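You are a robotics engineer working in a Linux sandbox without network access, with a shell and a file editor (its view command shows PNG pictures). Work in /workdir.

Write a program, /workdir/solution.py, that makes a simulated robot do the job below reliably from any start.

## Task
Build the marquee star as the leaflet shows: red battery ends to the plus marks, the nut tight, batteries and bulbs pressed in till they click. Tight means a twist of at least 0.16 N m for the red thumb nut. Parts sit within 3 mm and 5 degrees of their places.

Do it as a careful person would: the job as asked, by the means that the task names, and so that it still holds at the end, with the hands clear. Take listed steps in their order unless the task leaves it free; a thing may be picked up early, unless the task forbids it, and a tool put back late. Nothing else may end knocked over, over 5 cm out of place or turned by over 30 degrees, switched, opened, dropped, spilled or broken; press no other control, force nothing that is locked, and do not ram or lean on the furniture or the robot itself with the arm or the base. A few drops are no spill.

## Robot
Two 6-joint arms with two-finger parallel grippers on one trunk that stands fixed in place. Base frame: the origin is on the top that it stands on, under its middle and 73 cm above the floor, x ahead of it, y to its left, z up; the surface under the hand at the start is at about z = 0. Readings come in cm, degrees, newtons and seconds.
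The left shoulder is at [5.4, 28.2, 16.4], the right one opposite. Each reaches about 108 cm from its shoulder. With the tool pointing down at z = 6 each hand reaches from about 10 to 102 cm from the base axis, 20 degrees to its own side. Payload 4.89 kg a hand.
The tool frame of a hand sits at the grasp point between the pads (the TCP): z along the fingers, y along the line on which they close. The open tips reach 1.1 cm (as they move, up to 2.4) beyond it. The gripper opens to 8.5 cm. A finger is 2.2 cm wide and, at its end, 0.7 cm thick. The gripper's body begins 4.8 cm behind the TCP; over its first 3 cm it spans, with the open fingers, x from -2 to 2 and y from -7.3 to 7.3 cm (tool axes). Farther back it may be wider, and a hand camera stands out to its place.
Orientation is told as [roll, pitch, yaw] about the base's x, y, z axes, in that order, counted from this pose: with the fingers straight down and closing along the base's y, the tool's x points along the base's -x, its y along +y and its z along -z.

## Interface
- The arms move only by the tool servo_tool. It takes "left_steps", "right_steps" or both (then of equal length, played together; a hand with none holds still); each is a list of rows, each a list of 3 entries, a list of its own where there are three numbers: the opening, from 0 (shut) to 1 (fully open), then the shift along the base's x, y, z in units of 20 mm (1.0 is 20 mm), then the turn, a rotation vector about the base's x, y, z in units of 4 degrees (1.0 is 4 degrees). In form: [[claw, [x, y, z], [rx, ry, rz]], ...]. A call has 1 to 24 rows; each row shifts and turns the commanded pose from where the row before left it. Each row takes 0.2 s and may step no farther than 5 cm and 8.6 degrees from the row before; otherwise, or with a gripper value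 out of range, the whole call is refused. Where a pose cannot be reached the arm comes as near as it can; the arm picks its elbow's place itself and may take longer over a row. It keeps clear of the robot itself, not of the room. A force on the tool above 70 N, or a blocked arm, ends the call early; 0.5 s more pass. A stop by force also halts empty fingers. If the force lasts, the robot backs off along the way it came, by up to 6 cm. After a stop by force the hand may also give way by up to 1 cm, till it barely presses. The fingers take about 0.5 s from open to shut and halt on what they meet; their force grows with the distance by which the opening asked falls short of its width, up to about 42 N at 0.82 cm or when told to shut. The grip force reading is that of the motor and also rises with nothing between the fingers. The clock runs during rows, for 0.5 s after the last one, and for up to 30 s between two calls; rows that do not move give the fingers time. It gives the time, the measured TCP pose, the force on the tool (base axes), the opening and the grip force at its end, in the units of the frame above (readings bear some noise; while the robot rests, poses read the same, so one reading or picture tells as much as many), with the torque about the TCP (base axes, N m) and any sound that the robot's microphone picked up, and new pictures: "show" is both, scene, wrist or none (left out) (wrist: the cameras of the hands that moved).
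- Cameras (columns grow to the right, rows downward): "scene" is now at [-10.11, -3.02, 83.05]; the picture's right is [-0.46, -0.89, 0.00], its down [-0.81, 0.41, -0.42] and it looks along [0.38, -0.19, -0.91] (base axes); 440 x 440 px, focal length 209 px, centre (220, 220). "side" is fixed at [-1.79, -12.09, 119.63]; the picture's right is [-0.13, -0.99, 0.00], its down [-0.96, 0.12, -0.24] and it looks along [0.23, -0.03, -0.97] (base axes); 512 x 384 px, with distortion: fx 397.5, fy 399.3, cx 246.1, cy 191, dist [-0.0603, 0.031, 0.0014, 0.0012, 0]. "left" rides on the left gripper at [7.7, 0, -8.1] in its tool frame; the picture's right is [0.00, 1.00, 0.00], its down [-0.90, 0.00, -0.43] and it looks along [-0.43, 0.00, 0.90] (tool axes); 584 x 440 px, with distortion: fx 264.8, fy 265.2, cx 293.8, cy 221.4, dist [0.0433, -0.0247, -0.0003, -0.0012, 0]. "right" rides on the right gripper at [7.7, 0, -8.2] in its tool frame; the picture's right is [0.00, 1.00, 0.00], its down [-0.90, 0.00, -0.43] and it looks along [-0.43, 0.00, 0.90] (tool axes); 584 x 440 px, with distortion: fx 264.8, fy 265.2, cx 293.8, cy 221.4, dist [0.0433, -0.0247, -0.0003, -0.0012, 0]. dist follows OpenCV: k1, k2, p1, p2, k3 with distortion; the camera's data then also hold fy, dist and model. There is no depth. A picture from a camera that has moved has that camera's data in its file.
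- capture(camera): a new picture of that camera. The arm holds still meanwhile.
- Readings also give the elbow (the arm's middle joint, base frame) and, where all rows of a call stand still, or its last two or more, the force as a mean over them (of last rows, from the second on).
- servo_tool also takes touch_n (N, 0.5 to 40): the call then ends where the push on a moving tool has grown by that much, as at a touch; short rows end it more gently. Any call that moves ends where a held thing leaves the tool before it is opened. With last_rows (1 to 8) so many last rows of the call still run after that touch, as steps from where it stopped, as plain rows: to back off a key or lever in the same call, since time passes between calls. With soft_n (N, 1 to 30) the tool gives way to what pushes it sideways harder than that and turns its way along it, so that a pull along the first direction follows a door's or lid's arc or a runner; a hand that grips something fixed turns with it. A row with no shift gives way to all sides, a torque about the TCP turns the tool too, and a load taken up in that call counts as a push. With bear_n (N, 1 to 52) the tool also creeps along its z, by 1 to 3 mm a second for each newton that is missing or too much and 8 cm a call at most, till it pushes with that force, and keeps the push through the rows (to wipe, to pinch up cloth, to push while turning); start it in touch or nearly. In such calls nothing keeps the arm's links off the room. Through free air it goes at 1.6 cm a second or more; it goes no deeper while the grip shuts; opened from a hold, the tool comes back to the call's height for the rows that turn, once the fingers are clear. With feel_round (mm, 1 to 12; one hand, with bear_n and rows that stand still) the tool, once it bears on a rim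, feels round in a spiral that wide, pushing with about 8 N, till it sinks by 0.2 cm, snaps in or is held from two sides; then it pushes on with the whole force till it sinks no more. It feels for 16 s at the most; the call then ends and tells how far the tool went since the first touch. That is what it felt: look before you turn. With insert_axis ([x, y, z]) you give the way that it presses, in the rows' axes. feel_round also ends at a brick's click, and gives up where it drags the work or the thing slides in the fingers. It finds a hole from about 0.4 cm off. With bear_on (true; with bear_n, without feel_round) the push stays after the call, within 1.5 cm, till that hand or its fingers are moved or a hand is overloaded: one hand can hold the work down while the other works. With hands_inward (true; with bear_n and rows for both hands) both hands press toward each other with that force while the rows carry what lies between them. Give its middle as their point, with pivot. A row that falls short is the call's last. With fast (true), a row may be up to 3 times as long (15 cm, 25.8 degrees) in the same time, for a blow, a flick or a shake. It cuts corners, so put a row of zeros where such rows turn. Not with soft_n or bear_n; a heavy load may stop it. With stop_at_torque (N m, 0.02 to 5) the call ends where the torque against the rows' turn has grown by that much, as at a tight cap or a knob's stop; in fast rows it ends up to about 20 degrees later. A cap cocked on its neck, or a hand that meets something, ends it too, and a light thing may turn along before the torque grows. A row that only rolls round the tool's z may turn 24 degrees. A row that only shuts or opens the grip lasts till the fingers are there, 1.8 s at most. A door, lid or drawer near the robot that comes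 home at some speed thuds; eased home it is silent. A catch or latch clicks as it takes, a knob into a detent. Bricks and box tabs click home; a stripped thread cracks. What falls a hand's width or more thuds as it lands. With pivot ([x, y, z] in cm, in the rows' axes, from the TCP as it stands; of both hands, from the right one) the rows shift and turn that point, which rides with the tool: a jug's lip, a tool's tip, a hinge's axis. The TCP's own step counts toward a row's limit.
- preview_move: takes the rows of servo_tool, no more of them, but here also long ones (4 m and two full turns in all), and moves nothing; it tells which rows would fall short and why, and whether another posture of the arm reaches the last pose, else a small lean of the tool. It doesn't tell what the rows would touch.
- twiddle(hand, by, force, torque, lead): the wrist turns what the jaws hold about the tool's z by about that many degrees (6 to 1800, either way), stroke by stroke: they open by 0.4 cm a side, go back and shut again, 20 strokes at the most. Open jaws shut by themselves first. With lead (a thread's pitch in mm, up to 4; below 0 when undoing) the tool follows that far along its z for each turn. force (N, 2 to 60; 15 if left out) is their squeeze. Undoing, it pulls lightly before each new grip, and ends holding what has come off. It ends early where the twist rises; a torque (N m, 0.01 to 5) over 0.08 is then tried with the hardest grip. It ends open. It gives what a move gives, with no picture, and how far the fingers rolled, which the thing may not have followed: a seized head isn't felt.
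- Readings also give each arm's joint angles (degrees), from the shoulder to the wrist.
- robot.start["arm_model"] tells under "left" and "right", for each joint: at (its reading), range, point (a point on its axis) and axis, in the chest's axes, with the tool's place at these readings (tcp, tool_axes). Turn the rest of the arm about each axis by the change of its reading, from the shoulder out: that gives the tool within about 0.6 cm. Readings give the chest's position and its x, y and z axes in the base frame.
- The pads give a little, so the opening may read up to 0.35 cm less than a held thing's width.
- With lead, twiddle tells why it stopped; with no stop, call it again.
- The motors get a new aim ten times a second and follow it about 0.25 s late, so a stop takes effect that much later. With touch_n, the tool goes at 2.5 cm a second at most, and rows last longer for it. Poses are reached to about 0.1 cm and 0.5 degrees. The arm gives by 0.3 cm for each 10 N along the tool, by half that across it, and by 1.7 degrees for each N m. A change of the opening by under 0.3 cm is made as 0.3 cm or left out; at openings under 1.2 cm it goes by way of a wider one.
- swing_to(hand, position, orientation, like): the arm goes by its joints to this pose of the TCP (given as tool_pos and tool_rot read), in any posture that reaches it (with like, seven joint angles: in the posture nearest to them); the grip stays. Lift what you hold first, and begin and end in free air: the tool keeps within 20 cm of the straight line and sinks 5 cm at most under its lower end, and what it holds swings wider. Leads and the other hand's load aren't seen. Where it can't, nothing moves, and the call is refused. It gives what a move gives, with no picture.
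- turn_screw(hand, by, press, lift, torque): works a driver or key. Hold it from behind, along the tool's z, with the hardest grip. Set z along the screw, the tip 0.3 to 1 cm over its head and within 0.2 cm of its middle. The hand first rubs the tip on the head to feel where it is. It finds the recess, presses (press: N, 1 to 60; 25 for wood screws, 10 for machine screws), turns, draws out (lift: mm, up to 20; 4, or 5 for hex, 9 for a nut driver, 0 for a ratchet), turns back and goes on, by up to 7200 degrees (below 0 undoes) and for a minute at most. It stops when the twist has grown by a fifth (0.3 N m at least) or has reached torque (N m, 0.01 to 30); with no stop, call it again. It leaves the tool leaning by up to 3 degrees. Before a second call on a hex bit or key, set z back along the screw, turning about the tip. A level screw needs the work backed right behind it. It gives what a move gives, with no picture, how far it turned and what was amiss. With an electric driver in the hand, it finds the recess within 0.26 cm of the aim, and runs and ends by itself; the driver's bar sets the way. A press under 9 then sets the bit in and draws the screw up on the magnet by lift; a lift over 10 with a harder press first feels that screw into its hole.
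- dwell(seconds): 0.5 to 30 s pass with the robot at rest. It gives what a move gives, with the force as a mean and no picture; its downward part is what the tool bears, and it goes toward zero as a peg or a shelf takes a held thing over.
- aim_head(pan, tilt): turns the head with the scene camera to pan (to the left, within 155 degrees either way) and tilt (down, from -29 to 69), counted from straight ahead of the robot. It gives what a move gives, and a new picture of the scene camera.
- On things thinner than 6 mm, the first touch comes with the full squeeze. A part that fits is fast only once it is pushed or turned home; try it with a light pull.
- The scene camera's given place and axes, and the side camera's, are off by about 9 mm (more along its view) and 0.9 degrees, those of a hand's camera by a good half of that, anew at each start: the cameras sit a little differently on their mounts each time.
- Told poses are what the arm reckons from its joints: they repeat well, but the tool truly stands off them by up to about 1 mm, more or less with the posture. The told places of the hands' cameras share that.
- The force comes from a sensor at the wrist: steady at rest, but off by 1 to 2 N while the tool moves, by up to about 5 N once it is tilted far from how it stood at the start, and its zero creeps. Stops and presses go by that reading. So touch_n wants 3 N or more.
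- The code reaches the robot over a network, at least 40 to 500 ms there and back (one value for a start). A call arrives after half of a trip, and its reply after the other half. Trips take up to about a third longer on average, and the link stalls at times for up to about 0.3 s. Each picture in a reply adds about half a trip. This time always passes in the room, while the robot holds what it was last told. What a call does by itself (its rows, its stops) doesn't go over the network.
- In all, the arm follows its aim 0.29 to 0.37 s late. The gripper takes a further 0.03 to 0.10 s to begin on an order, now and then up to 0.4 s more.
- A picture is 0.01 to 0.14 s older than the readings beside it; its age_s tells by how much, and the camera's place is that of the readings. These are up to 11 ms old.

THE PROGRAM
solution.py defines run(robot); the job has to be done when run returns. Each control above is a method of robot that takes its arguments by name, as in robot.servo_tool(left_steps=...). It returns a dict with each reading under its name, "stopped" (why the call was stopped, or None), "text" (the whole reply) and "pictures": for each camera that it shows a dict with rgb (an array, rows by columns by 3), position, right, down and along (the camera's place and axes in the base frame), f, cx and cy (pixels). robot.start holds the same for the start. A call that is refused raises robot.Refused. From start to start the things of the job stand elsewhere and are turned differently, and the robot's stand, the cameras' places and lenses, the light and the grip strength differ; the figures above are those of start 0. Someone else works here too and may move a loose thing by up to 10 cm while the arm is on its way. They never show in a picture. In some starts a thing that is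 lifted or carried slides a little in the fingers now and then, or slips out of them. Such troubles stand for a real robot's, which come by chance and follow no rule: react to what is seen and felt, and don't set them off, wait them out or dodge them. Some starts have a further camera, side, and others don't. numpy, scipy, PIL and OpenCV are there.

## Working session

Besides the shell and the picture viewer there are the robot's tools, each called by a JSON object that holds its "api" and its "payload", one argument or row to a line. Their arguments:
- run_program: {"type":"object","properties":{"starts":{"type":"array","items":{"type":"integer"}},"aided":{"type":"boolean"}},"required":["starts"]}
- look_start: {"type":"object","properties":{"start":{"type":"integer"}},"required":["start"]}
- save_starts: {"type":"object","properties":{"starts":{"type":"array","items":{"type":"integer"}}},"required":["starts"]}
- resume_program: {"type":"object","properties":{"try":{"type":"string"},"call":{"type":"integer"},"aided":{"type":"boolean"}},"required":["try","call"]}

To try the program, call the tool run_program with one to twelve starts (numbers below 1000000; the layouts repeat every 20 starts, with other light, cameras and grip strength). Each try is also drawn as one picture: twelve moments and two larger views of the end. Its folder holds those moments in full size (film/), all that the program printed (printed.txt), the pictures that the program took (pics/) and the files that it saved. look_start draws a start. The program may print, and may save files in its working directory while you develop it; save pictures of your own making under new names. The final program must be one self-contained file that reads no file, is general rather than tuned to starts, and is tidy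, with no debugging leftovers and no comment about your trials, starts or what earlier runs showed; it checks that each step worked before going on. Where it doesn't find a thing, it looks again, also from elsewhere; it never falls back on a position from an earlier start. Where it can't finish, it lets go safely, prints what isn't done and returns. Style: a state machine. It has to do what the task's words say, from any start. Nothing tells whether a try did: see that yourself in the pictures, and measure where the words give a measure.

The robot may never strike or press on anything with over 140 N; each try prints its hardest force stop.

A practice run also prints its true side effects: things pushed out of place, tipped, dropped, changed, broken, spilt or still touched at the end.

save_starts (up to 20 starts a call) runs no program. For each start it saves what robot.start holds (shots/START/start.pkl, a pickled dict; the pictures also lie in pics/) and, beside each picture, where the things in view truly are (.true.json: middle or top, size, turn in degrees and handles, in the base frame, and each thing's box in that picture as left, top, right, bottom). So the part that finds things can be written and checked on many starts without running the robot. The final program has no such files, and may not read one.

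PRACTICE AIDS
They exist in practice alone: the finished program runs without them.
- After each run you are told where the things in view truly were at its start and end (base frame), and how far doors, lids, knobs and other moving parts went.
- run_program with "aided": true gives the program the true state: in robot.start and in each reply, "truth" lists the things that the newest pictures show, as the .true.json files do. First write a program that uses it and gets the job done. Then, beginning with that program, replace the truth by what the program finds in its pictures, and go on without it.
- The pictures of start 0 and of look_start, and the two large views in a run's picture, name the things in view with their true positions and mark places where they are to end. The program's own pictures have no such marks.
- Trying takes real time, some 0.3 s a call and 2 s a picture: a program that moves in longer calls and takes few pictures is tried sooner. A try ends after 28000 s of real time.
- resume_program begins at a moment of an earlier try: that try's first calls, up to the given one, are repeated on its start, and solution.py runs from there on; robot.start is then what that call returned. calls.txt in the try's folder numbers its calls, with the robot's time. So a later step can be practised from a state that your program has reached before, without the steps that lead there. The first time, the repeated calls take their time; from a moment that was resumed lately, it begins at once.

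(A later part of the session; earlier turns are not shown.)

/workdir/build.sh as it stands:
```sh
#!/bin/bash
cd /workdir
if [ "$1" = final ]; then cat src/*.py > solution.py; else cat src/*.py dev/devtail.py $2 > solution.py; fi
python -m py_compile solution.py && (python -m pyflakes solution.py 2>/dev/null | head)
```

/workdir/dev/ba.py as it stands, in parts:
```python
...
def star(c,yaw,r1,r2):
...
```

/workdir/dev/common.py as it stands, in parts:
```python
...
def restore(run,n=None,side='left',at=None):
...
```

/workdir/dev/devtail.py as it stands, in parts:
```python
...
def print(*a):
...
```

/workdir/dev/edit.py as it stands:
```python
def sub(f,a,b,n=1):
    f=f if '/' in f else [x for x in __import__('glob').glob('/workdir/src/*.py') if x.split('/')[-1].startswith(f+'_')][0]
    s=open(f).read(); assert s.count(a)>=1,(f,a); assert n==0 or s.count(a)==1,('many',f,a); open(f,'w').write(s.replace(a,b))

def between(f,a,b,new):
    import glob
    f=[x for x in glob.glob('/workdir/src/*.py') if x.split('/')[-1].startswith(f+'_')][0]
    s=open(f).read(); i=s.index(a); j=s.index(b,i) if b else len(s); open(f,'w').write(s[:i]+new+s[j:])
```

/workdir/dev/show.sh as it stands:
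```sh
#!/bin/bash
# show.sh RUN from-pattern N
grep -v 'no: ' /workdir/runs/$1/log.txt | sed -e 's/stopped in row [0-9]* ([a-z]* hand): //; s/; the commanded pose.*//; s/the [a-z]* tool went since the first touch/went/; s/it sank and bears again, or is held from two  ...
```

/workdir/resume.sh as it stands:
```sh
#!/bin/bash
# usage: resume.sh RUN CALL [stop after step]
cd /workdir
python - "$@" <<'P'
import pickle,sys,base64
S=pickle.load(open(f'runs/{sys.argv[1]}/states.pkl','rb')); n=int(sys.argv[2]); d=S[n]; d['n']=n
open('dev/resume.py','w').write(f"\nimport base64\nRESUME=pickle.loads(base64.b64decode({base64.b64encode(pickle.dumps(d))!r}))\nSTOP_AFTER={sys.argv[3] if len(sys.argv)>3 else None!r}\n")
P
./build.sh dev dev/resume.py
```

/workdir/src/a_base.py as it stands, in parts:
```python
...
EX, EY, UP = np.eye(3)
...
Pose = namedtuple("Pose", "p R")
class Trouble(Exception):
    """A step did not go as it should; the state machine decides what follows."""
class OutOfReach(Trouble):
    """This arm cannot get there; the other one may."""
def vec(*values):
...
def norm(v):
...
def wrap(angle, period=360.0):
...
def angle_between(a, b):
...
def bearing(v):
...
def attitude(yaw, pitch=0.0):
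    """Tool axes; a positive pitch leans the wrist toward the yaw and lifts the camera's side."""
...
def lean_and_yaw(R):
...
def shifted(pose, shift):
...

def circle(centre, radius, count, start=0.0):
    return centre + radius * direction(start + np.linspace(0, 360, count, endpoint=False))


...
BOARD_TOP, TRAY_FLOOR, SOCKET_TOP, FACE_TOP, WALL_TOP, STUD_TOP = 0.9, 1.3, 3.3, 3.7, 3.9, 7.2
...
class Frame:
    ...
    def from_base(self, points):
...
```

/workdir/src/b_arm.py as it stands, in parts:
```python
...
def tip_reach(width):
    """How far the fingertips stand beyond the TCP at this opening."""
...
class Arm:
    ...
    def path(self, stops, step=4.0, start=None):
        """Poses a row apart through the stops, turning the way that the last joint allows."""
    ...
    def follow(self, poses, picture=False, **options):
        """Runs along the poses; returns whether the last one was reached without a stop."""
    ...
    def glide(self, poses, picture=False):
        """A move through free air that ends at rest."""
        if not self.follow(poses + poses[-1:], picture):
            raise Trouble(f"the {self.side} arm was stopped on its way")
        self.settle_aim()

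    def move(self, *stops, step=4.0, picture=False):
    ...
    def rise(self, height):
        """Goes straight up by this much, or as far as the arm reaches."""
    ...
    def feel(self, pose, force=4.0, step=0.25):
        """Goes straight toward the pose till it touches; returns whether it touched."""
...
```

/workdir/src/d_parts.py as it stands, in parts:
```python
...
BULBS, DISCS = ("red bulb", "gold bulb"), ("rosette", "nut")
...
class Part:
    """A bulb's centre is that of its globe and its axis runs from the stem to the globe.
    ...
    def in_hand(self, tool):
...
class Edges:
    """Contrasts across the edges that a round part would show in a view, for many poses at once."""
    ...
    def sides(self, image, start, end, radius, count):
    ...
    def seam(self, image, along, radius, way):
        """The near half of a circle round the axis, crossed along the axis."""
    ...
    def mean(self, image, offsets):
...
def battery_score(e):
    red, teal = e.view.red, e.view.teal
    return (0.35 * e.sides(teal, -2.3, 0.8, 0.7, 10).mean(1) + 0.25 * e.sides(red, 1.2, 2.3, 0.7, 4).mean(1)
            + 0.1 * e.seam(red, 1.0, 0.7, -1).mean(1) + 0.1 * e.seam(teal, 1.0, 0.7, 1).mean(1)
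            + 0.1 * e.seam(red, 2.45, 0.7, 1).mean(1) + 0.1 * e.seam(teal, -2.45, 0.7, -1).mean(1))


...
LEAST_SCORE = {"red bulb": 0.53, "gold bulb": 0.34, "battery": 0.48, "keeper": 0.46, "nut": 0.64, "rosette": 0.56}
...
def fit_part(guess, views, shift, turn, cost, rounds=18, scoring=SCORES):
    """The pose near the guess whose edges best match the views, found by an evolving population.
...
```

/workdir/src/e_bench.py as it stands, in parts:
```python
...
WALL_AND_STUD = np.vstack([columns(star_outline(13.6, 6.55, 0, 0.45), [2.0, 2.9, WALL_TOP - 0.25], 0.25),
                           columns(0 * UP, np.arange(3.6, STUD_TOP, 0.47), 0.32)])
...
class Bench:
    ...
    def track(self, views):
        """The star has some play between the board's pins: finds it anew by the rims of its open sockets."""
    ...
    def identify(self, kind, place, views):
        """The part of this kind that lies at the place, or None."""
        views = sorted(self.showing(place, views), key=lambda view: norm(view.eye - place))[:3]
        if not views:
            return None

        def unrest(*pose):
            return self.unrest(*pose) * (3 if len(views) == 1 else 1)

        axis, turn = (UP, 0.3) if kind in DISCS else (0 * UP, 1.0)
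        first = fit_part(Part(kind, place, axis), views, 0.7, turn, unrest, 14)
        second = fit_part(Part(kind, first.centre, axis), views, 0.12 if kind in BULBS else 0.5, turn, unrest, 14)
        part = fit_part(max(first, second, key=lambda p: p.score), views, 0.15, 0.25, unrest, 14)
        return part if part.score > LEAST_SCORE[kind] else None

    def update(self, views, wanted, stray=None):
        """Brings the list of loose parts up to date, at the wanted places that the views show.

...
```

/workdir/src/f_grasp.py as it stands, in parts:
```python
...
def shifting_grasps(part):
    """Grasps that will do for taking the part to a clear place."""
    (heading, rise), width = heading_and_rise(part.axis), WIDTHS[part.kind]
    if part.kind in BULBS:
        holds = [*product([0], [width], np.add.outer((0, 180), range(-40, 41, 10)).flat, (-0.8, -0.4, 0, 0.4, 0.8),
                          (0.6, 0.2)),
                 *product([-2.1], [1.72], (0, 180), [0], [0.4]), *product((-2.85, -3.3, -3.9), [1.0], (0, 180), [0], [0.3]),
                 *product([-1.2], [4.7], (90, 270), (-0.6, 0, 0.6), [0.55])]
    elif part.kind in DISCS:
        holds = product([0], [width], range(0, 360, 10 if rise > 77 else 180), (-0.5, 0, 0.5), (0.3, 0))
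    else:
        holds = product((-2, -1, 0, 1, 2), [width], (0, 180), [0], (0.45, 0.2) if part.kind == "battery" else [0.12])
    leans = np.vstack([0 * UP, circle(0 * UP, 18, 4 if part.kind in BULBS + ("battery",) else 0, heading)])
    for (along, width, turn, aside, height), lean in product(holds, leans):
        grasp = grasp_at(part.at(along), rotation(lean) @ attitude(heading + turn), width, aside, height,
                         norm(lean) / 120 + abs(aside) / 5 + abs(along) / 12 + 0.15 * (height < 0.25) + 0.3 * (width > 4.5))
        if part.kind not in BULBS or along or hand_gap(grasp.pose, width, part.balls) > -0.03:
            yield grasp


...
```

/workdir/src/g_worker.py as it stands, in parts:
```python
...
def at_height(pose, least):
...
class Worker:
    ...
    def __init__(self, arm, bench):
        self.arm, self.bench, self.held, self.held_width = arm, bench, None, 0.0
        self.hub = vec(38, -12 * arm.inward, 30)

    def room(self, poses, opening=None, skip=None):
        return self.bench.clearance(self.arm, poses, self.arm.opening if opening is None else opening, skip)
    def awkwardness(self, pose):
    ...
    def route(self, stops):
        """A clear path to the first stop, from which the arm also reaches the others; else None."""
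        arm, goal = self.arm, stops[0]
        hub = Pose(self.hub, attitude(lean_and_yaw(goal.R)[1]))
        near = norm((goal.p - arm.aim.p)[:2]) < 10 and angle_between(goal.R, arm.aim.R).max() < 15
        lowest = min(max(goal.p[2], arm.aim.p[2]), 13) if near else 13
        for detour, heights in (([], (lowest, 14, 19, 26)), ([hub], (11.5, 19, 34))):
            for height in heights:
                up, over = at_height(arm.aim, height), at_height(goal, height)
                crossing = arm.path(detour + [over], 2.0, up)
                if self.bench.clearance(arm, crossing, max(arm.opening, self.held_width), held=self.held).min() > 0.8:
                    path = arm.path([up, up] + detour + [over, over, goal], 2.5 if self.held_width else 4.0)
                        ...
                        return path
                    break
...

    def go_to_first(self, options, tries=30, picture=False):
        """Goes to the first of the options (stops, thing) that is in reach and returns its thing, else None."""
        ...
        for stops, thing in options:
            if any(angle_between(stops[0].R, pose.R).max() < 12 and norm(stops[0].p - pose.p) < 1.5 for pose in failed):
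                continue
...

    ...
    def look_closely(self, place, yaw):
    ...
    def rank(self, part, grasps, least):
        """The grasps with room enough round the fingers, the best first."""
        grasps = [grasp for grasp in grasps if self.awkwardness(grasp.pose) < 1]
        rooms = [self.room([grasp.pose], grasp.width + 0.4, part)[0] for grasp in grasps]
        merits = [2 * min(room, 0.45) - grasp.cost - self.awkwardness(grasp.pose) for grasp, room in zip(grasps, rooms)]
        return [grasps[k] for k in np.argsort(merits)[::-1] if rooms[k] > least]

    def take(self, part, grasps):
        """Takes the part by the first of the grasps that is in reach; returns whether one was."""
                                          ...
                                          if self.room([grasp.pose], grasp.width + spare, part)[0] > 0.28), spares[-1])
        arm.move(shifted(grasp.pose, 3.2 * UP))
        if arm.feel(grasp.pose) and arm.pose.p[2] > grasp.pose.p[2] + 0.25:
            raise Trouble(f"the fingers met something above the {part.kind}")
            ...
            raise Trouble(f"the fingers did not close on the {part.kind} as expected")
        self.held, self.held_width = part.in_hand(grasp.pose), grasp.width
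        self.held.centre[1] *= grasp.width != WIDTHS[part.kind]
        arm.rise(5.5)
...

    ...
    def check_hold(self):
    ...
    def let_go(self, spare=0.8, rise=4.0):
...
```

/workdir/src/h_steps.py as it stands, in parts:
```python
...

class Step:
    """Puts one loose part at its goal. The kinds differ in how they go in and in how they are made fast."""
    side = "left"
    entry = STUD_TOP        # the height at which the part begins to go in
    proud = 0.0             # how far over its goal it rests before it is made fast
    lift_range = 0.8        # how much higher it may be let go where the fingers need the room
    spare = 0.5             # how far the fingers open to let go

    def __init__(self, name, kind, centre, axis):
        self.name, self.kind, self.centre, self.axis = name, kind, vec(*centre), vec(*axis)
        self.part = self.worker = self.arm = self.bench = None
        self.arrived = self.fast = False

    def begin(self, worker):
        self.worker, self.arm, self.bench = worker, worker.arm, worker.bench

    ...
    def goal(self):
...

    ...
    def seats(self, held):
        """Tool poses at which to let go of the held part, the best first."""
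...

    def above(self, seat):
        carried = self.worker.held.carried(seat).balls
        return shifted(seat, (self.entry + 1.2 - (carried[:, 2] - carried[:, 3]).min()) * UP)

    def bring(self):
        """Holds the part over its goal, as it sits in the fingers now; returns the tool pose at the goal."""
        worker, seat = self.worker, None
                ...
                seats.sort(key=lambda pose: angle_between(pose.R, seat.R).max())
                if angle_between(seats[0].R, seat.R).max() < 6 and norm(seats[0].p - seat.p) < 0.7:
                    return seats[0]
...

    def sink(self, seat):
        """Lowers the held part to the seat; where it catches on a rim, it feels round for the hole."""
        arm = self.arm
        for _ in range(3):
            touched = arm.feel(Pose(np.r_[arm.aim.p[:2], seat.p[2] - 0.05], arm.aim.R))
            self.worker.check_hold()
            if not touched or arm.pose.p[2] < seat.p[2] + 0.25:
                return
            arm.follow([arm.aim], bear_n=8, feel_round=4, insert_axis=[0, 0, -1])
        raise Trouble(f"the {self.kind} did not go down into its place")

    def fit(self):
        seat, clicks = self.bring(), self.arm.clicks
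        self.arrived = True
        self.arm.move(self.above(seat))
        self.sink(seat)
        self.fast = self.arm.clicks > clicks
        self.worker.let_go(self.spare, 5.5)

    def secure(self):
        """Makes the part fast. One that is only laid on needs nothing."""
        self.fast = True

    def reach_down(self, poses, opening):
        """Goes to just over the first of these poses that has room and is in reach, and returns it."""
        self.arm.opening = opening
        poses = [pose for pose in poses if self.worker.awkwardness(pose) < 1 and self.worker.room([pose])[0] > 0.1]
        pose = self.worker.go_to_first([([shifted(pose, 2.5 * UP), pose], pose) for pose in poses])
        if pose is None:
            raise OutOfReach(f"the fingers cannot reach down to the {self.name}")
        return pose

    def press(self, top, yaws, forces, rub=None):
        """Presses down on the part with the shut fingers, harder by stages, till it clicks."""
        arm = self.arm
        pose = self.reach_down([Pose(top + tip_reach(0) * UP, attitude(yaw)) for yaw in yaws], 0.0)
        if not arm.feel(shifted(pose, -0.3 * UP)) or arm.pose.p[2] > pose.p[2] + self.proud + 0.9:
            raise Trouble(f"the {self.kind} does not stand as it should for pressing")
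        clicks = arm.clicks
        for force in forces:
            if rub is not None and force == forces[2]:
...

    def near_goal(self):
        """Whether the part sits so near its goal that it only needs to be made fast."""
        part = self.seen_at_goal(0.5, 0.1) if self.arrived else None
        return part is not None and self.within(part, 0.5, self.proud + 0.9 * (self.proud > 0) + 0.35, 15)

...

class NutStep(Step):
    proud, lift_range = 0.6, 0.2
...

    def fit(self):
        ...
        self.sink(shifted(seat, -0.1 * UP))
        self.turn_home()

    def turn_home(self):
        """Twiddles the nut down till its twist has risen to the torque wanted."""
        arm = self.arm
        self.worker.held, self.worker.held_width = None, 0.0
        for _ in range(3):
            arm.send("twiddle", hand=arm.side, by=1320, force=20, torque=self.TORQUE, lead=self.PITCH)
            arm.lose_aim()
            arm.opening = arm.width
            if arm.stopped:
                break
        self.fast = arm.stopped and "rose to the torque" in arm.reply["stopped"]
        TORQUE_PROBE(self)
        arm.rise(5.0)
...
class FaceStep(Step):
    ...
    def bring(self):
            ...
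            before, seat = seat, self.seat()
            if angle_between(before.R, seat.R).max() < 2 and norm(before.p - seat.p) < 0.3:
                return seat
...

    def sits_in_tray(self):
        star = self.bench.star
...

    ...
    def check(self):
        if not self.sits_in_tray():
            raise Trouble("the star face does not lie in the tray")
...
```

```bash
cd /workdir && cat > dev/e.py <<'E'
from edit import *
# ---- steps
between('h','class Step:','    def begin(','''class Step:
    """Puts one loose part at its goal. The kinds differ in how they go in and in how they are made fast."""
    side = "left"
    entry = STUD_TOP        # the height at which the part begins to go in
    rim_depth = np.inf      # down to this depth it may catch on a rim
    proud = 0.0             # how far over its goal it rests before it is made fast
    lift_range = 0.8        # how much higher it may be let go where the fingers need the room
    spare = 0.5             # how far the fingers open to let go

    def __init__(self, name, kind, centre, axis):
        self.name, self.kind, self.centre, self.axis = name, kind, vec(*centre), vec(*axis)
        self.part = self.worker = self.arm = self.bench = None
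        self.arrived = self.fast = False

''')
between('h','    def above(self, seat):\n        carried','    def bring(self):\n        """Holds','''    def depth(self, pose):
        """How far the held part has gone in when the tool is at this pose."""
        carried = self.worker.held.carried(pose).balls
        return self.entry - (carried[:, 2] - carried[:, 3]).min()

    def above(self, seat):
        return shifted(seat, (self.depth(seat) + 1.3) * UP)

''')
between('h','    def sink(self, seat):\n        """Lowers','class NutStep','''    def sink(self, seat):
        """Lowers the held part to the seat; where it catches on a rim, it feels round for the hole.

        A part that is well in its hole is never pulled back, since the star would come along.
        """
        arm = self.arm
        for force in (4.0, 9.0, 9.0, 9.0):
            touched = arm.feel(Pose(np.r_[arm.aim.p[:2], seat.p[2] - 0.05], arm.aim.R), force)
            self.worker.check_hold()
            if not touched or arm.pose.p[2] < seat.p[2] + 0.25:
                return
            if self.depth(arm.pose) < self.rim_depth:
                arm.follow([arm.aim], bear_n=8, feel_round=4 if force < 5 else 7, insert_axis=[0, 0, -1])
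        if self.depth(arm.pose) < 0.9:
            raise Trouble(f"the {self.kind} did not go down into its place")

    def fit(self):
        seat, clicks = self.bring(), self.arm.clicks
        self.arrived = True
        self.arm.move(self.above(seat))
        self.sink(seat)
        self.fast = self.arm.clicks > clicks
        self.worker.let_go(self.spare, 5.5)

    def secure(self):
        """Makes the part fast. One that is only laid on needs nothing."""

    def reach_down(self, poses, opening):
        """Goes to just over the first of these poses that has room and is in reach, and returns it."""
        self.arm.opening = opening
        poses = [pose for pose in poses if self.worker.awkwardness(pose) < 1 and self.worker.room([pose])[0] > 0.1]
        pose = self.worker.go_to_first([([shifted(pose, 2.5 * UP), pose], pose) for pose in poses])
        if pose is None:
            raise OutOfReach(f"the fingers cannot reach down to the {self.name}")
        return pose

    def touch_top(self, height, yaws):
        """Sets the shut fingers on the part, whose top is this high over its middle.

        Returns the height that the tool has when the part is home.
        """
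        pose = self.reach_down([Pose(self.goal.centre + (height + tip_reach(0)) * UP, attitude(yaw)) for yaw in yaws], 0.0)
        self.arm.feel(shifted(pose, -0.35 * UP))
        if not self.arm.stopped or self.arm.pose.p[2] < pose.p[2] - 0.2:
            self.arrived = False
            raise Trouble(f"the fingers found no {self.kind} in its place")
        return pose.p[2]

    def handy_yaws(self):
        return lean_and_yaw(self.arm.aim.R)[1] + vec(0, -30, 30, -60, 60, -90, 90, -135, 135, 180)

    def seen_at_goal(self, shift):
        """The part as it is seen at or near its goal, or None."""
        views = self.worker.look_closely(self.goal.centre, lean_and_yaw(self.arm.aim.R)[1])
        self.bench.track(views)
        part = fit_part(self.goal, views, shift, 0.0 if self.kind in DISCS else shift / 5, lambda *pose: 0)
        print("CHECK", self.name, self.bench.star.from_base(part.centre), part.axis, part.score)
        return part if part.score > 0.5 * LEAST_SCORE[self.kind] else None

    def within(self, part, aside, height, angle):
        if part is None:
            return False
        offset = part.centre - self.goal.centre
        turn = 0 if self.kind in DISCS else wrap(bearing(part.axis) - bearing(self.goal.axis))
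        return norm(offset[:2]) < aside and abs(offset[2]) < height and abs(turn) < angle

    def in_place(self):
        return self.within(self.seen_at_goal(0.25), 0.5, 0.7, 4)

    def near_goal(self):
        """Whether the part sits so near its goal that it only needs to be made fast."""
        return self.arrived and self.in_place()

    def check(self):
        if not self.in_place():
            raise Trouble(f"the {self.kind} is not in its place")
        self.bench.fitted.append(self.goal)


class PressedStep(Step):
    """A part that the shut fingers press in, harder by stages. It is in place when it has clicked at its height."""
    top, forces, rub = 0.0, (), 0.0
    failures = 0

    def secure(self):
        arm = self.arm
        home, clicks = self.touch_top(self.top, self.handy_yaws()), arm.clicks
        if not self.fast or arm.pose.p[2] > home + 0.2:
            for force in self.forces:
                if self.rub and force == self.forces[2]:
                    sway = [shifted(arm.aim, k * self.rub * self.goal.axis) for k in (0, 0, 0, 1, -1, 0)]
                    arm.follow(arm.path(sway, 0.1), bear_n=6)
                arm.follow([arm.aim] * 4, bear_n=force)
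                if arm.stopped or (arm.clicks > clicks and arm.pose.p[2] < home + 0.2):
                    break
            self.fast = arm.pose.p[2] < home + 0.2 and (arm.clicks > clicks or force == self.forces[-1])
        arm.rise(4.0)

    def in_place(self):
        self.failures += not self.fast
        return self.fast


class BatteryStep(PressedStep):
    proud, lift_range, spare = 0.5, 1.0, 0.45
    top, forces, rub = 0.68, (12, 19, 25, 31, 38), 0.25

    def sink(self, seat):
        self.arm.feel(seat, 3.0)
        self.worker.check_hold()
        if self.arm.pose.p[2] > seat.p[2] + 0.9:
            raise Trouble("the battery met something over its clips")

    def handy_yaws(self):
        return self.bench.star.yaw + vec(0, 180, 30, -30)

    def near_goal(self):
        return self.arrived and self.failures != 2 and self.within(self.seen_at_goal(0.5), 0.6, 1.5, 15)


class BulbStep(PressedStep):
    entry, rim_depth, proud, spare = FACE_TOP, 0.45, 0.15, 0.8
    top, forces = 1.1, (13, 22, 28, 34, 40, 46, 52)

    def near_goal(self):
        return self.arrived


''')
sub('h','''            self.turn_home()


class FaceStep''','''            self.turn_home()

    def near_goal(self):
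        return self.arrived and self.within(self.seen_at_goal(0.5), 0.5, 1.4, 180)

    def in_place(self):
        home = self.touch_top(0.65, self.handy_yaws())
        self.fast = self.arm.pose.p[2] < home + 0.3
        print("CHECK nut top", self.arm.pose.p[2] - home)
        self.arm.rise(4.0)
        return self.fast


class FaceStep''')
sub('h','''    def sits_in_tray(self):''','''    def in_place(self):''')
sub('h','''    def near_goal(self):
        return self.arrived and self.sits_in_tray()

''','')
sub('h','if not self.sits_in_tray():','if not self.in_place():')
sub('h','''        self.arrived = self.fast = False
        if self.worker.take(''','''        self.arrived = self.fast = False
        if self.worker.take(''')
# ---- grasps end to end, grasps that failed
sub('f','''        holds = product((-2, -1, 0, 1, 2), [width], (0, 180), [0], (0.45, 0.2) if part.kind == "battery" else [0.12])
''','''        heights, length = ((0.45, 0.2), 5.0) if part.kind == "battery" else ([0.12], 5.8)
        holds = [*product((-2, -1, 0, 1, 2), [width], (0, 180), [0], heights),
                 *product([0], [length], (90, 270), (-0.7, -0.35, 0, 0.35, 0.7), heights[:1])]
''')
sub('g','''        self.hub = vec(38, -12 * arm.inward, 30)
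''','''        self.hub = vec(38, -12 * arm.inward, 30)
        self.bad_grasps = []
''')
sub('g','''        grasps = [grasp for grasp in grasps if self.awkwardness(grasp.pose) < 1]
''','''        grasps = [grasp for grasp in grasps if self.awkwardness(grasp.pose) < 1
                  and not any(alike(grasp.pose, pose, 0.45, 9) for pose in self.bad_grasps)]
''')
sub('g','''            if any(angle_between(stops[0].R, pose.R).max() < 12 and norm(stops[0].p - pose.p) < 1.5 for pose in failed):''',
'''            if any(alike(stops[0], pose, 1.5, 12) for pose in failed):''')
sub('g','''        arm.move(shifted(grasp.pose, 3.2 * UP))
''','''        self.bad_grasps.append(grasp.pose)
        arm.move(shifted(grasp.pose, 3.2 * UP))
''')
sub('g','''        self.held, self.held_width = part.in_hand(grasp.pose), grasp.width
''','''        self.bad_grasps.clear()
        self.held, self.held_width = part.in_hand(grasp.pose), grasp.width
''')
sub('a','''def circle(centre''','''def alike(a, b, distance, angle):
    return norm(a.p - b.p) < distance and angle_between(a.R, b.R).max() < angle


def circle(centre''')
sub('h','if angle_between(seats[0].R, seat.R).max() < 6 and norm(seats[0].p - seat.p) < 0.7:','if alike(seats[0], seat, 0.7, 6):')
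sub('h','if angle_between(before.R, seat.R).max() < 2 and norm(before.p - seat.p) < 0.3:','if alike(before, seat, 0.3, 2):')
sub('g','near = norm((goal.p - arm.aim.p)[:2]) < 10 and angle_between(goal.R, arm.aim.R).max() < 15','near = alike(at_height(goal, 99), at_height(arm.aim, 99), 10, 15)')
# ---- discs lie flat
sub('e','''        part = fit_part(max(first, second, key=lambda p: p.score), views, 0.15, 0.25, unrest, 14)
        return''','''        part = fit_part(max(first, second, key=lambda p: p.score), views, 0.15, 0.25, unrest, 14)
        if kind in DISCS and angle_between(part.axis, UP) < 15:
            flat = fit_part(Part(kind, part.centre, UP), views, 0.15, 0.0, unrest, 14)
            part = flat if flat.score > part.score - 0.06 else part
        return''')
E
python dev/e.py; cat > dev/t25.py <<'E'
from t20 import *
import types
Bt=[d for d in D if d['p'].kind=='battery']
for d in Bt:
    v,p=d['v'],d['p']; e=Edges(v,p.centre[None],p.axis[None],0); o=[]
    for img,vals,way in ((v.teal,np.arange(-2.8,-2.0,.02),-1),(v.teal,np.arange(.6,1.4,.02),1),(v.red,np.arange(.6,1.4,.02),-1),(v.red,np.arange(2.0,2.8,.02),1)):
        s=np.array([e.seam(img,x,.7,way).mean() for x in vals]); w=np.maximum(s-.7*s.max(),0); o.append((vals@w)/(w.sum()+1e-9))
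    print(np.array(o),(np.array(d['t']['centre'])-p.centre)@p.axis)
E
python dev/t25.py
```

```text
[-2.5   0.85  0.93  2.32] 0.008763959694337662
[-2.42  0.96  1.03  2.41] 0.14205817117666728
[-2.34  1.04  1.1   2.48] 0.059072018951317785
[-2.36  1.01  1.09  2.46] 0.1053329704752167
[-2.5   0.86  0.93  2.28] -0.0278694594344743
[-2.58  0.77  0.84  2.23] -0.05785165499016021
[-2.35  1.03  1.09  2.48] 0.035651352456889926
[-2.04  0.94  1.08  2.54] 0.03774727121795632
[-2.3   1.05  1.13  2.51] 0.15587781864232053
[-2.41  0.94  1.    2.38] -0.027796508677238676
```

```bash
cd /workdir && cat > dev/e.py <<'E'
from edit import *
sub('d','e.seam(red, 2.45, 0.7, 1).mean(1) + 0.1 * e.seam(teal, -2.45, 0.7, -1)','e.seam(red, 2.4, 0.7, 1).mean(1) + 0.1 * e.seam(teal, -2.4, 0.7, -1)')
sub('d','e.sides(teal, -2.3, 0.8, 0.7, 10).mean(1) + 0.25 * e.sides(red, 1.2, 2.3, 0.7, 4)','e.sides(teal, -2.25, 0.8, 0.7, 10).mean(1) + 0.25 * e.sides(red, 1.2, 2.25, 0.7, 4)')
sub('b','''            raise Trouble(f"the {self.side} arm was stopped on its way")''','''            reason = (self.reply["stopped"] or "out of reach").partition(";")[0].rpartition(": ")[2]
            raise Trouble(f"the {self.side} arm did not finish its move: {reason}")''')
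E
python dev/e.py; grep '== next' runs/014_start5/log.txt | head -9 | tr '\n' ' '; ./resume.sh 014_start5 $(grep '== next' runs/014_start5/log.txt | sed -n 6p | tr -dc 0-9) "red bulb 3"
```

```text
== next [28] == next [62] == next [87] == next [107] == next [141] == next [167] == next [192] == next [220] == next [251] 
```

```bash
cd /workdir && ./resume.sh 014_start5 167 "red bulb 3"
```

```text
(no output)
```

{"api": "resume_program", "payload": {
  "try": "014_start5",
  "call": 167,
  "aided": true
}}

```text
start 5: the program ran to its end; ended at 754 s after 111 calls; force stops 0; side effects: none; picture: runs/015_start5/film.png
truly, at the start (base frame, cm): battery keeper middle [25.2, 25.5, 1.9], turned -90.0 degrees; star face middle [29.4, -48.5, 1.8], turned 106.0 degrees; glitter rosette middle [40.3, 11.4, 1.4], turned -177.0 degrees; teal battery middle [18.5, 17.9, 1.3], turned 164.0 degrees; teal battery middle [15.0, 0.2, 0.7], turned 57.0 degrees; red thumb nut middle [28.2, 11.1, 1.6], turned 54.0 degrees; red bulb middle [27.1, 29.9, 1.8], turned 99.0 degrees; red bulb middle [43.4, 35.2, 0.9], turned -174.0 degrees; red bulb middle [36.5, 23.6, 1.8], turned 169.0 degrees; red bulb middle [47.5, 8.5, 1.8], turned 55.0 degrees; red bulb middle [46.6, 28.8, 1.8], turned 135.0 degrees; gold bulb middle [31.0, 33.3, 0.9], turned -82.0 degrees; gold bulb middle [49.8, 31.1, 1.2], turned 125.0 degrees; gold bulb middle [41.8, 27.5, 1.8], turned -84.0 degrees; gold bulb middle [52.7, 16.5, 1.8], turned -98.0 degrees; gold bulb middle [21.6, 10.6, 1.8], turned -119.0 degrees
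truly, at the end (base frame, cm): battery keeper middle [33.2, -11.9, 3.0], turned -93.0 degrees; star face middle [32.2, -12.6, 4.2], turned 124.0 degrees; glitter rosette middle [33.3, -12.0, 5.5], turned -175.0 degrees; teal battery middle [35.3, -12.1, 2.1], turned -92.0 degrees; teal battery middle [31.1, -11.9, 2.1], turned -92.0 degrees; red thumb nut middle [33.2, -12.0, 6.6], turned 2.0 degrees; red bulb middle [27.2, 29.8, 1.8], turned 77.0 degrees; red bulb middle [43.4, 35.2, 0.9], turned -174.0 degrees; red bulb middle [36.5, 23.6, 1.8], turned 170.0 degrees; red bulb middle [47.5, 8.5, 1.8], turned 54.0 degrees; red bulb middle [46.7, 28.8, 1.8], turned 113.0 degrees; gold bulb middle [31.0, 33.3, 0.9], turned -82.0 degrees; gold bulb middle [49.8, 31.1, 1.3], turned 125.0 degrees; gold bulb middle [41.7, 27.5, 1.8], turned -84.0 degrees; gold bulb middle [52.7, 16.5, 1.8], turned -98.0 degrees; gold bulb middle [21.6, 10.6, 1.8], turned -118.0 degrees
thumb nut: the fingers cannot reach down to the thumb nut
thumb nut: the fingers cannot reach down to the thumb nut
thumb nut: the fingers cannot reach down to the thumb nut
thumb nut: the fingers cannot reach down to the thumb nut
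thumb nut: the fingers cannot reach down to the thumb nut
thumb nut: the fingers cannot reach down to the thumb nut
thumb nut: the fingers cannot reach down to the thumb nut
thumb nut: the fingers cannot reach down to the thumb nut
thumb nut: the fingers cannot reach down to the thumb nut
Not done: thumb nut, red bulb 1, red bulb 2, red bulb 3, red bulb 4, red bulb 5, gold bulb 1, gold bulb 2, gold bulb 3, gold bulb 4, gold bulb 5
real 595 sim 753.6 calls 278 left ['thumb nut'] 11
```

```bash
cd /workdir && dev/show.sh 015_start5 'thumb nut:fit' 22 170; cat > dev/t23.py <<'E'
from common import *
w,step=restore('014_start5',167)
for lift in (0,.3,.5):
    print(lift,[round(float(w.room([Pose(step.goal.centre+(0.65+lift+tip_reach(0))*UP,attitude(y))],0.0)[0]),2) for y in (0,-60,-90)])
print(WALL_AND_STUD[-2:])
E
python dev/t23.py
```

```text
== thumb nut:fit [176 386.9]
  inhand [178] [ 0.06 -0.08  2.2 ] [-0.02 -0.05 -1.  ] moved [ 0.06 -0.08  0.09] 3.3 s 0.66 lean,yaw 0.0 -45.0 true [33.2, -12.2, 9.1] err [-0.22  0.01 -0.05] tilt 0 yaw 
  TRACK 7 [-0.01  0.   -0.  ] 0.46 [ 0.03 -0.13  0.08] 0.24
    [180 395.4] feel [33.2, -12.0, 9.39] F [0.3, 0.0, 1.1] w 2.48 touch
    [181 461.7] twiddle [33.16, -12.0, 9.1] F [0.5, 0.2, 0.0] w 3.73 fingers rolled: 1060.0 | strokes: 7
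    [182 523.7] twiddle [33.2, -12.06, 8.88] F [0.4, -0.2, 0.0] w 3.53 fingers rolled: 900.0 | strokes: 6
    [183 556.6] twiddle [33.19, -11.98, 8.81] F [0.3, 0.2, -0.1] w 3.53 fingers rolled: 205.0 | strokes: 4 | stopped: the twist at the wrist rose to the torque asked for
    [184 557.8] grip [33.19, -11.98, 8.81] F [-0.2, 0.7, 0.9] w 2.32 
  probe0 [184] [ 33.19 -11.98   8.81] [ -2.2  -1.3 -61.4] F [-0.2  0.7  0.9] M [-0.16  0.21  0.  ] w 2.32 45.3
    [185 561.2] {'stop_at_torque': 0.17} [33.2, -11.99, 8.81] F [0.1, 0.8, 2.7] w 2.32 the torque grew by the amount asked
  probe1 [185] [ 33.2  -11.99   8.81] [ -2.2  -1.2 -66. ] F [0.1 0.8 2.7] M [0.04 0.18 0.05] w 2.32 45.0
    [186 562.4] grip [33.2, -11.98, 8.8] F [0.8, 0.4, 0.3] w 3.31 
== thumb nut:secure [187 564.7]
== thumb nut:check [187 564.7]
thumb nut: the fingers cannot reach down to the thumb nut
== thumb nut:recover [187 564.7]
    [188 565.9] grip [33.17, -11.97, 13.78] F [0.8, 0.3, -0.5] w 4.12 
  TRACK 7 [ 0.28  0.31 -2.43] 0.73 [0.32 0.18 0.08] -2.2
  TRACK 18 [-0.   -0.01 -0.01] 0.32 [0.31 0.17 0.08] -2.21
CHECK thumb nut [ 0.02 -0.08  6.72] [0. 0. 1.] 0.61726046
== thumb nut:secure [198 586.8]
== thumb nut:check [198 586.8]
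thumb nut: the fingers cannot reach down to the thumb nut
0 [0.09, 0.09, 0.09]
0.3 [0.39, 0.39, 0.39]
0.5 [0.59, 0.59, 0.59]
[[0.   0.   6.42 0.32]
 [0.   0.   6.89 0.32]]
```

```bash
cd /workdir && cat > dev/e.py <<'E'
from edit import *
sub('h','''        poses = [pose for pose in poses if self.worker.awkwardness(pose) < 1 and self.worker.room([pose])[0] > 0.1]
''','''        poses = [pose for pose in poses
                 if self.worker.awkwardness(pose) < 1 and self.worker.room([shifted(pose, 0.2 * UP)])[0] > 0.1]
''')
E
python dev/e.py; ./resume.sh 014_start5 167 "red bulb 3"
```

```text
(no output)
```

{"api": "resume_program", "payload": {
  "try": "014_start5",
  "call": 167,
  "aided": true
}}

```text
start 5: the program ran to its end; ended at 729 s after 96 calls; force stops 0; side effects: none; picture: runs/016_start5/film.png
truly, at the start (base frame, cm): battery keeper middle [25.2, 25.5, 1.9], turned -90.0 degrees; star face middle [29.4, -48.5, 1.8], turned 106.0 degrees; glitter rosette middle [40.3, 11.4, 1.4], turned -177.0 degrees; teal battery middle [18.5, 17.9, 1.3], turned 164.0 degrees; teal battery middle [15.0, 0.2, 0.7], turned 57.0 degrees; red thumb nut middle [28.2, 11.1, 1.6], turned 54.0 degrees; red bulb middle [27.1, 29.9, 1.8], turned 99.0 degrees; red bulb middle [43.4, 35.2, 0.9], turned -174.0 degrees; red bulb middle [36.5, 23.6, 1.8], turned 169.0 degrees; red bulb middle [47.5, 8.5, 1.8], turned 55.0 degrees; red bulb middle [46.6, 28.8, 1.8], turned 135.0 degrees; gold bulb middle [31.0, 33.3, 0.9], turned -82.0 degrees; gold bulb middle [49.8, 31.1, 1.2], turned 125.0 degrees; gold bulb middle [41.8, 27.5, 1.8], turned -84.0 degrees; gold bulb middle [52.7, 16.5, 1.8], turned -98.0 degrees; gold bulb middle [21.6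, 10.6, 1.8], turned -119.0 degrees
truly, at the end (base frame, cm): star face middle [32.1, -12.6, 4.2], turned 126.0 degrees; glitter rosette middle [33.2, -11.9, 5.5], turned -173.0 degrees; red thumb nut middle [33.1, -11.9, 6.6], turned 18.0 degrees; red bulb middle [28.6, -8.6, 4.0], turned 85.0 degrees; red bulb middle [43.4, 35.2, 0.9], turned -174.0 degrees; red bulb middle [36.5, 23.6, 1.8], turned 170.0 degrees; red bulb middle [28.6, -15.2, 4.0], turned 61.0 degrees; red bulb middle [34.9, -17.2, 4.0], turned 103.0 degrees; gold bulb middle [31.0, 33.3, 0.9], turned -82.0 degrees; gold bulb middle [41.7, 27.5, 1.8], turned -84.0 degrees; gold bulb middle [21.6, 10.6, 1.8], turned -118.0 degrees; star shell middle [34.5, -11.9, 4.0], turned -90.0 degrees; marquee star project board middle [47.7, -12.0, 1.6], turned -90.0 degrees; marquee star leaflet middle [61.6, -12.0, 14.2], turned -90.0 degrees
real 659 sim 728.6 calls 263 left ['red bulb 4'] 7
```

```bash
cd /workdir && grep 'nut top' runs/016_start5/log.txt; dev/show.sh 016_start5 'red bulb 1:fit' 60 130 | grep -v 'TRACK\|part \[' | grep -A13 ':fit' | grep -v '^--' | cut -c1-120 | head -44; ./build.sh
```

```text
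CHECK nut top -0.15674520809287884
== red bulb 1:fit [200 595.4]
  inhand [202] [-0.34 -0.04  1.75] [-0.51  0.01 -0.86] moved [ 0.06 -0.04 -0.06] 0.5 s 0.51 lean,yaw 30.0 -135.0 true [2
    [204 604.4] feel [29.24, -14.27, 8.47] F [0.5, -0.7, -0.4] w 2.2 touch
    [205 613.5] round [29.29, -14.17, 6.79] F [2.6, -0.8, 1.7] w 2.2 went: [0.01, 0.05, 0.01] | sank|held
    [206 614.5] feel [29.29, -14.22, 6.78] F [1.6, 0.8, 2.7] w 2.2 
    [207 615.8] grip [29.13, -14.29, 6.57] F [0.5, -1.4, 0.1] w 3.01 
== red bulb 1:secure [208 618.0]
    [211 624.0] feel [28.4, -15.01, 8.8] F [0.6, 0.3, 1.2] w 0.0 touch
    [212 625.6] {'bear_n': 13} [28.44, -15.06, 8.77] F [-0.8, 2.3, 13.1] w 0.0 
    [213 627.2] {'bear_n': 22} [28.44, -15.06, 8.75] F [-0.7, 2.9, 20.9] w 0.0 
    [214 628.9] {'bear_n': 28} [28.49, -15.16, 8.73] F [-1.1, 3.2, 26.9] w 0.0 
    [215 630.5] {'bear_n': 34} [28.46, -15.11, 8.65] F [-1.9, 8.3, 34.2] w 0.0 heard: snap
== red bulb 1:check [216 632.5]
  goal [ 28.34 -15.05   5.22] true [28.6, -15.2, 4.0] err [-0.26  0.15  0.02] tilt 0 yaw 61.0 z [1.6, 6.4]
== red bulb 2:fit [225 651.4]
    [228 658.4] grip [34.48, -16.14, 9.95] F [1.1, -1.7, 1.8] w 2.23 
  inhand [228] [-0.39 -0.06  1.8 ] [-0.5   0.03 -0.86] moved [ 0.01 -0.06 -0.02] 1.7 s 0.48 lean,yaw 30.0 -90.0 true [34
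    [230 663.0] feel [34.61, -16.04, 7.91] F [1.1, -1.6, 1.7] w 2.23 touch
    [231 664.8] feel [34.67, -15.98, 6.73] F [1.0, -4.3, 4.3] w 2.23 
    [232 666.0] grip [34.55, -15.96, 6.67] F [1.2, -1.4, 1.9] w 3.01 
== red bulb 2:secure [233 668.2]
    [236 674.2] feel [34.6, -17.19, 8.79] F [1.1, 0.1, 0.9] w 0.0 touch
    [237 675.8] {'bear_n': 13} [34.65, -17.26, 8.77] F [-0.1, 2.4, 13.4] w 0.0 
    [238 677.4] {'bear_n': 22} [34.64, -17.27, 8.75] F [-0.6, 3.7, 22.0] w 0.0 
    [239 679.1] {'bear_n': 28} [34.67, -17.27, 8.74] F [-1.8, 3.2, 28.0] w 0.0 
    [240 680.7] {'bear_n': 34} [34.64, -17.23, 8.66] F [-2.1, 7.6, 33.6] w 0.0 heard: snap
== red bulb 2:check [241 682.7]
  goal [ 34.62 -17.16   5.22] true [34.9, -17.2, 4.0] err [-0.28  0.04  0.02] tilt 0 yaw 103.0 z [1.6, 6.4]
== red bulb 3:fit [250 701.1]
  inhand [252] [-0.3  -0.06  1.87] [-0.54  0.01 -0.84] moved [ 0.1  -0.06  0.06] 2.5 s 0.51 lean,yaw 30.0 -105.0 true [2
    [254 712.0] feel [28.79, -7.38, 6.8] F [0.9, -1.5, 1.9] w 2.29 
    [255 713.3] grip [28.79, -7.38, 6.79] F [0.7, -1.7, 1.9] w 3.11 
== red bulb 3:secure [256 715.5]
    [259 721.7] feel [28.42, -8.56, 8.84] F [0.5, 0.4, 0.9] w 0.0 touch
    [260 723.3] {'bear_n': 13} [28.44, -8.57, 8.8] F [0.1, 0.7, 12.0] w 0.0 
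    [261 724.9] {'bear_n': 22} [28.46, -8.63, 8.76] F [-1.0, 1.9, 21.6] w 0.0 
    [262 726.5] {'bear_n': 28} [28.43, -8.63, 8.67] F [-3.7, 6.4, 27.7] w 0.0 heard: snap
== red bulb 3:check [263 728.6]
  goal [28.37 -8.49  5.22] true [28.6, -8.6, 4.0] err [-0.23  0.11  0.02] tilt 0 yaw 85.0 z [1.6, 6.4]
== next [263]
```

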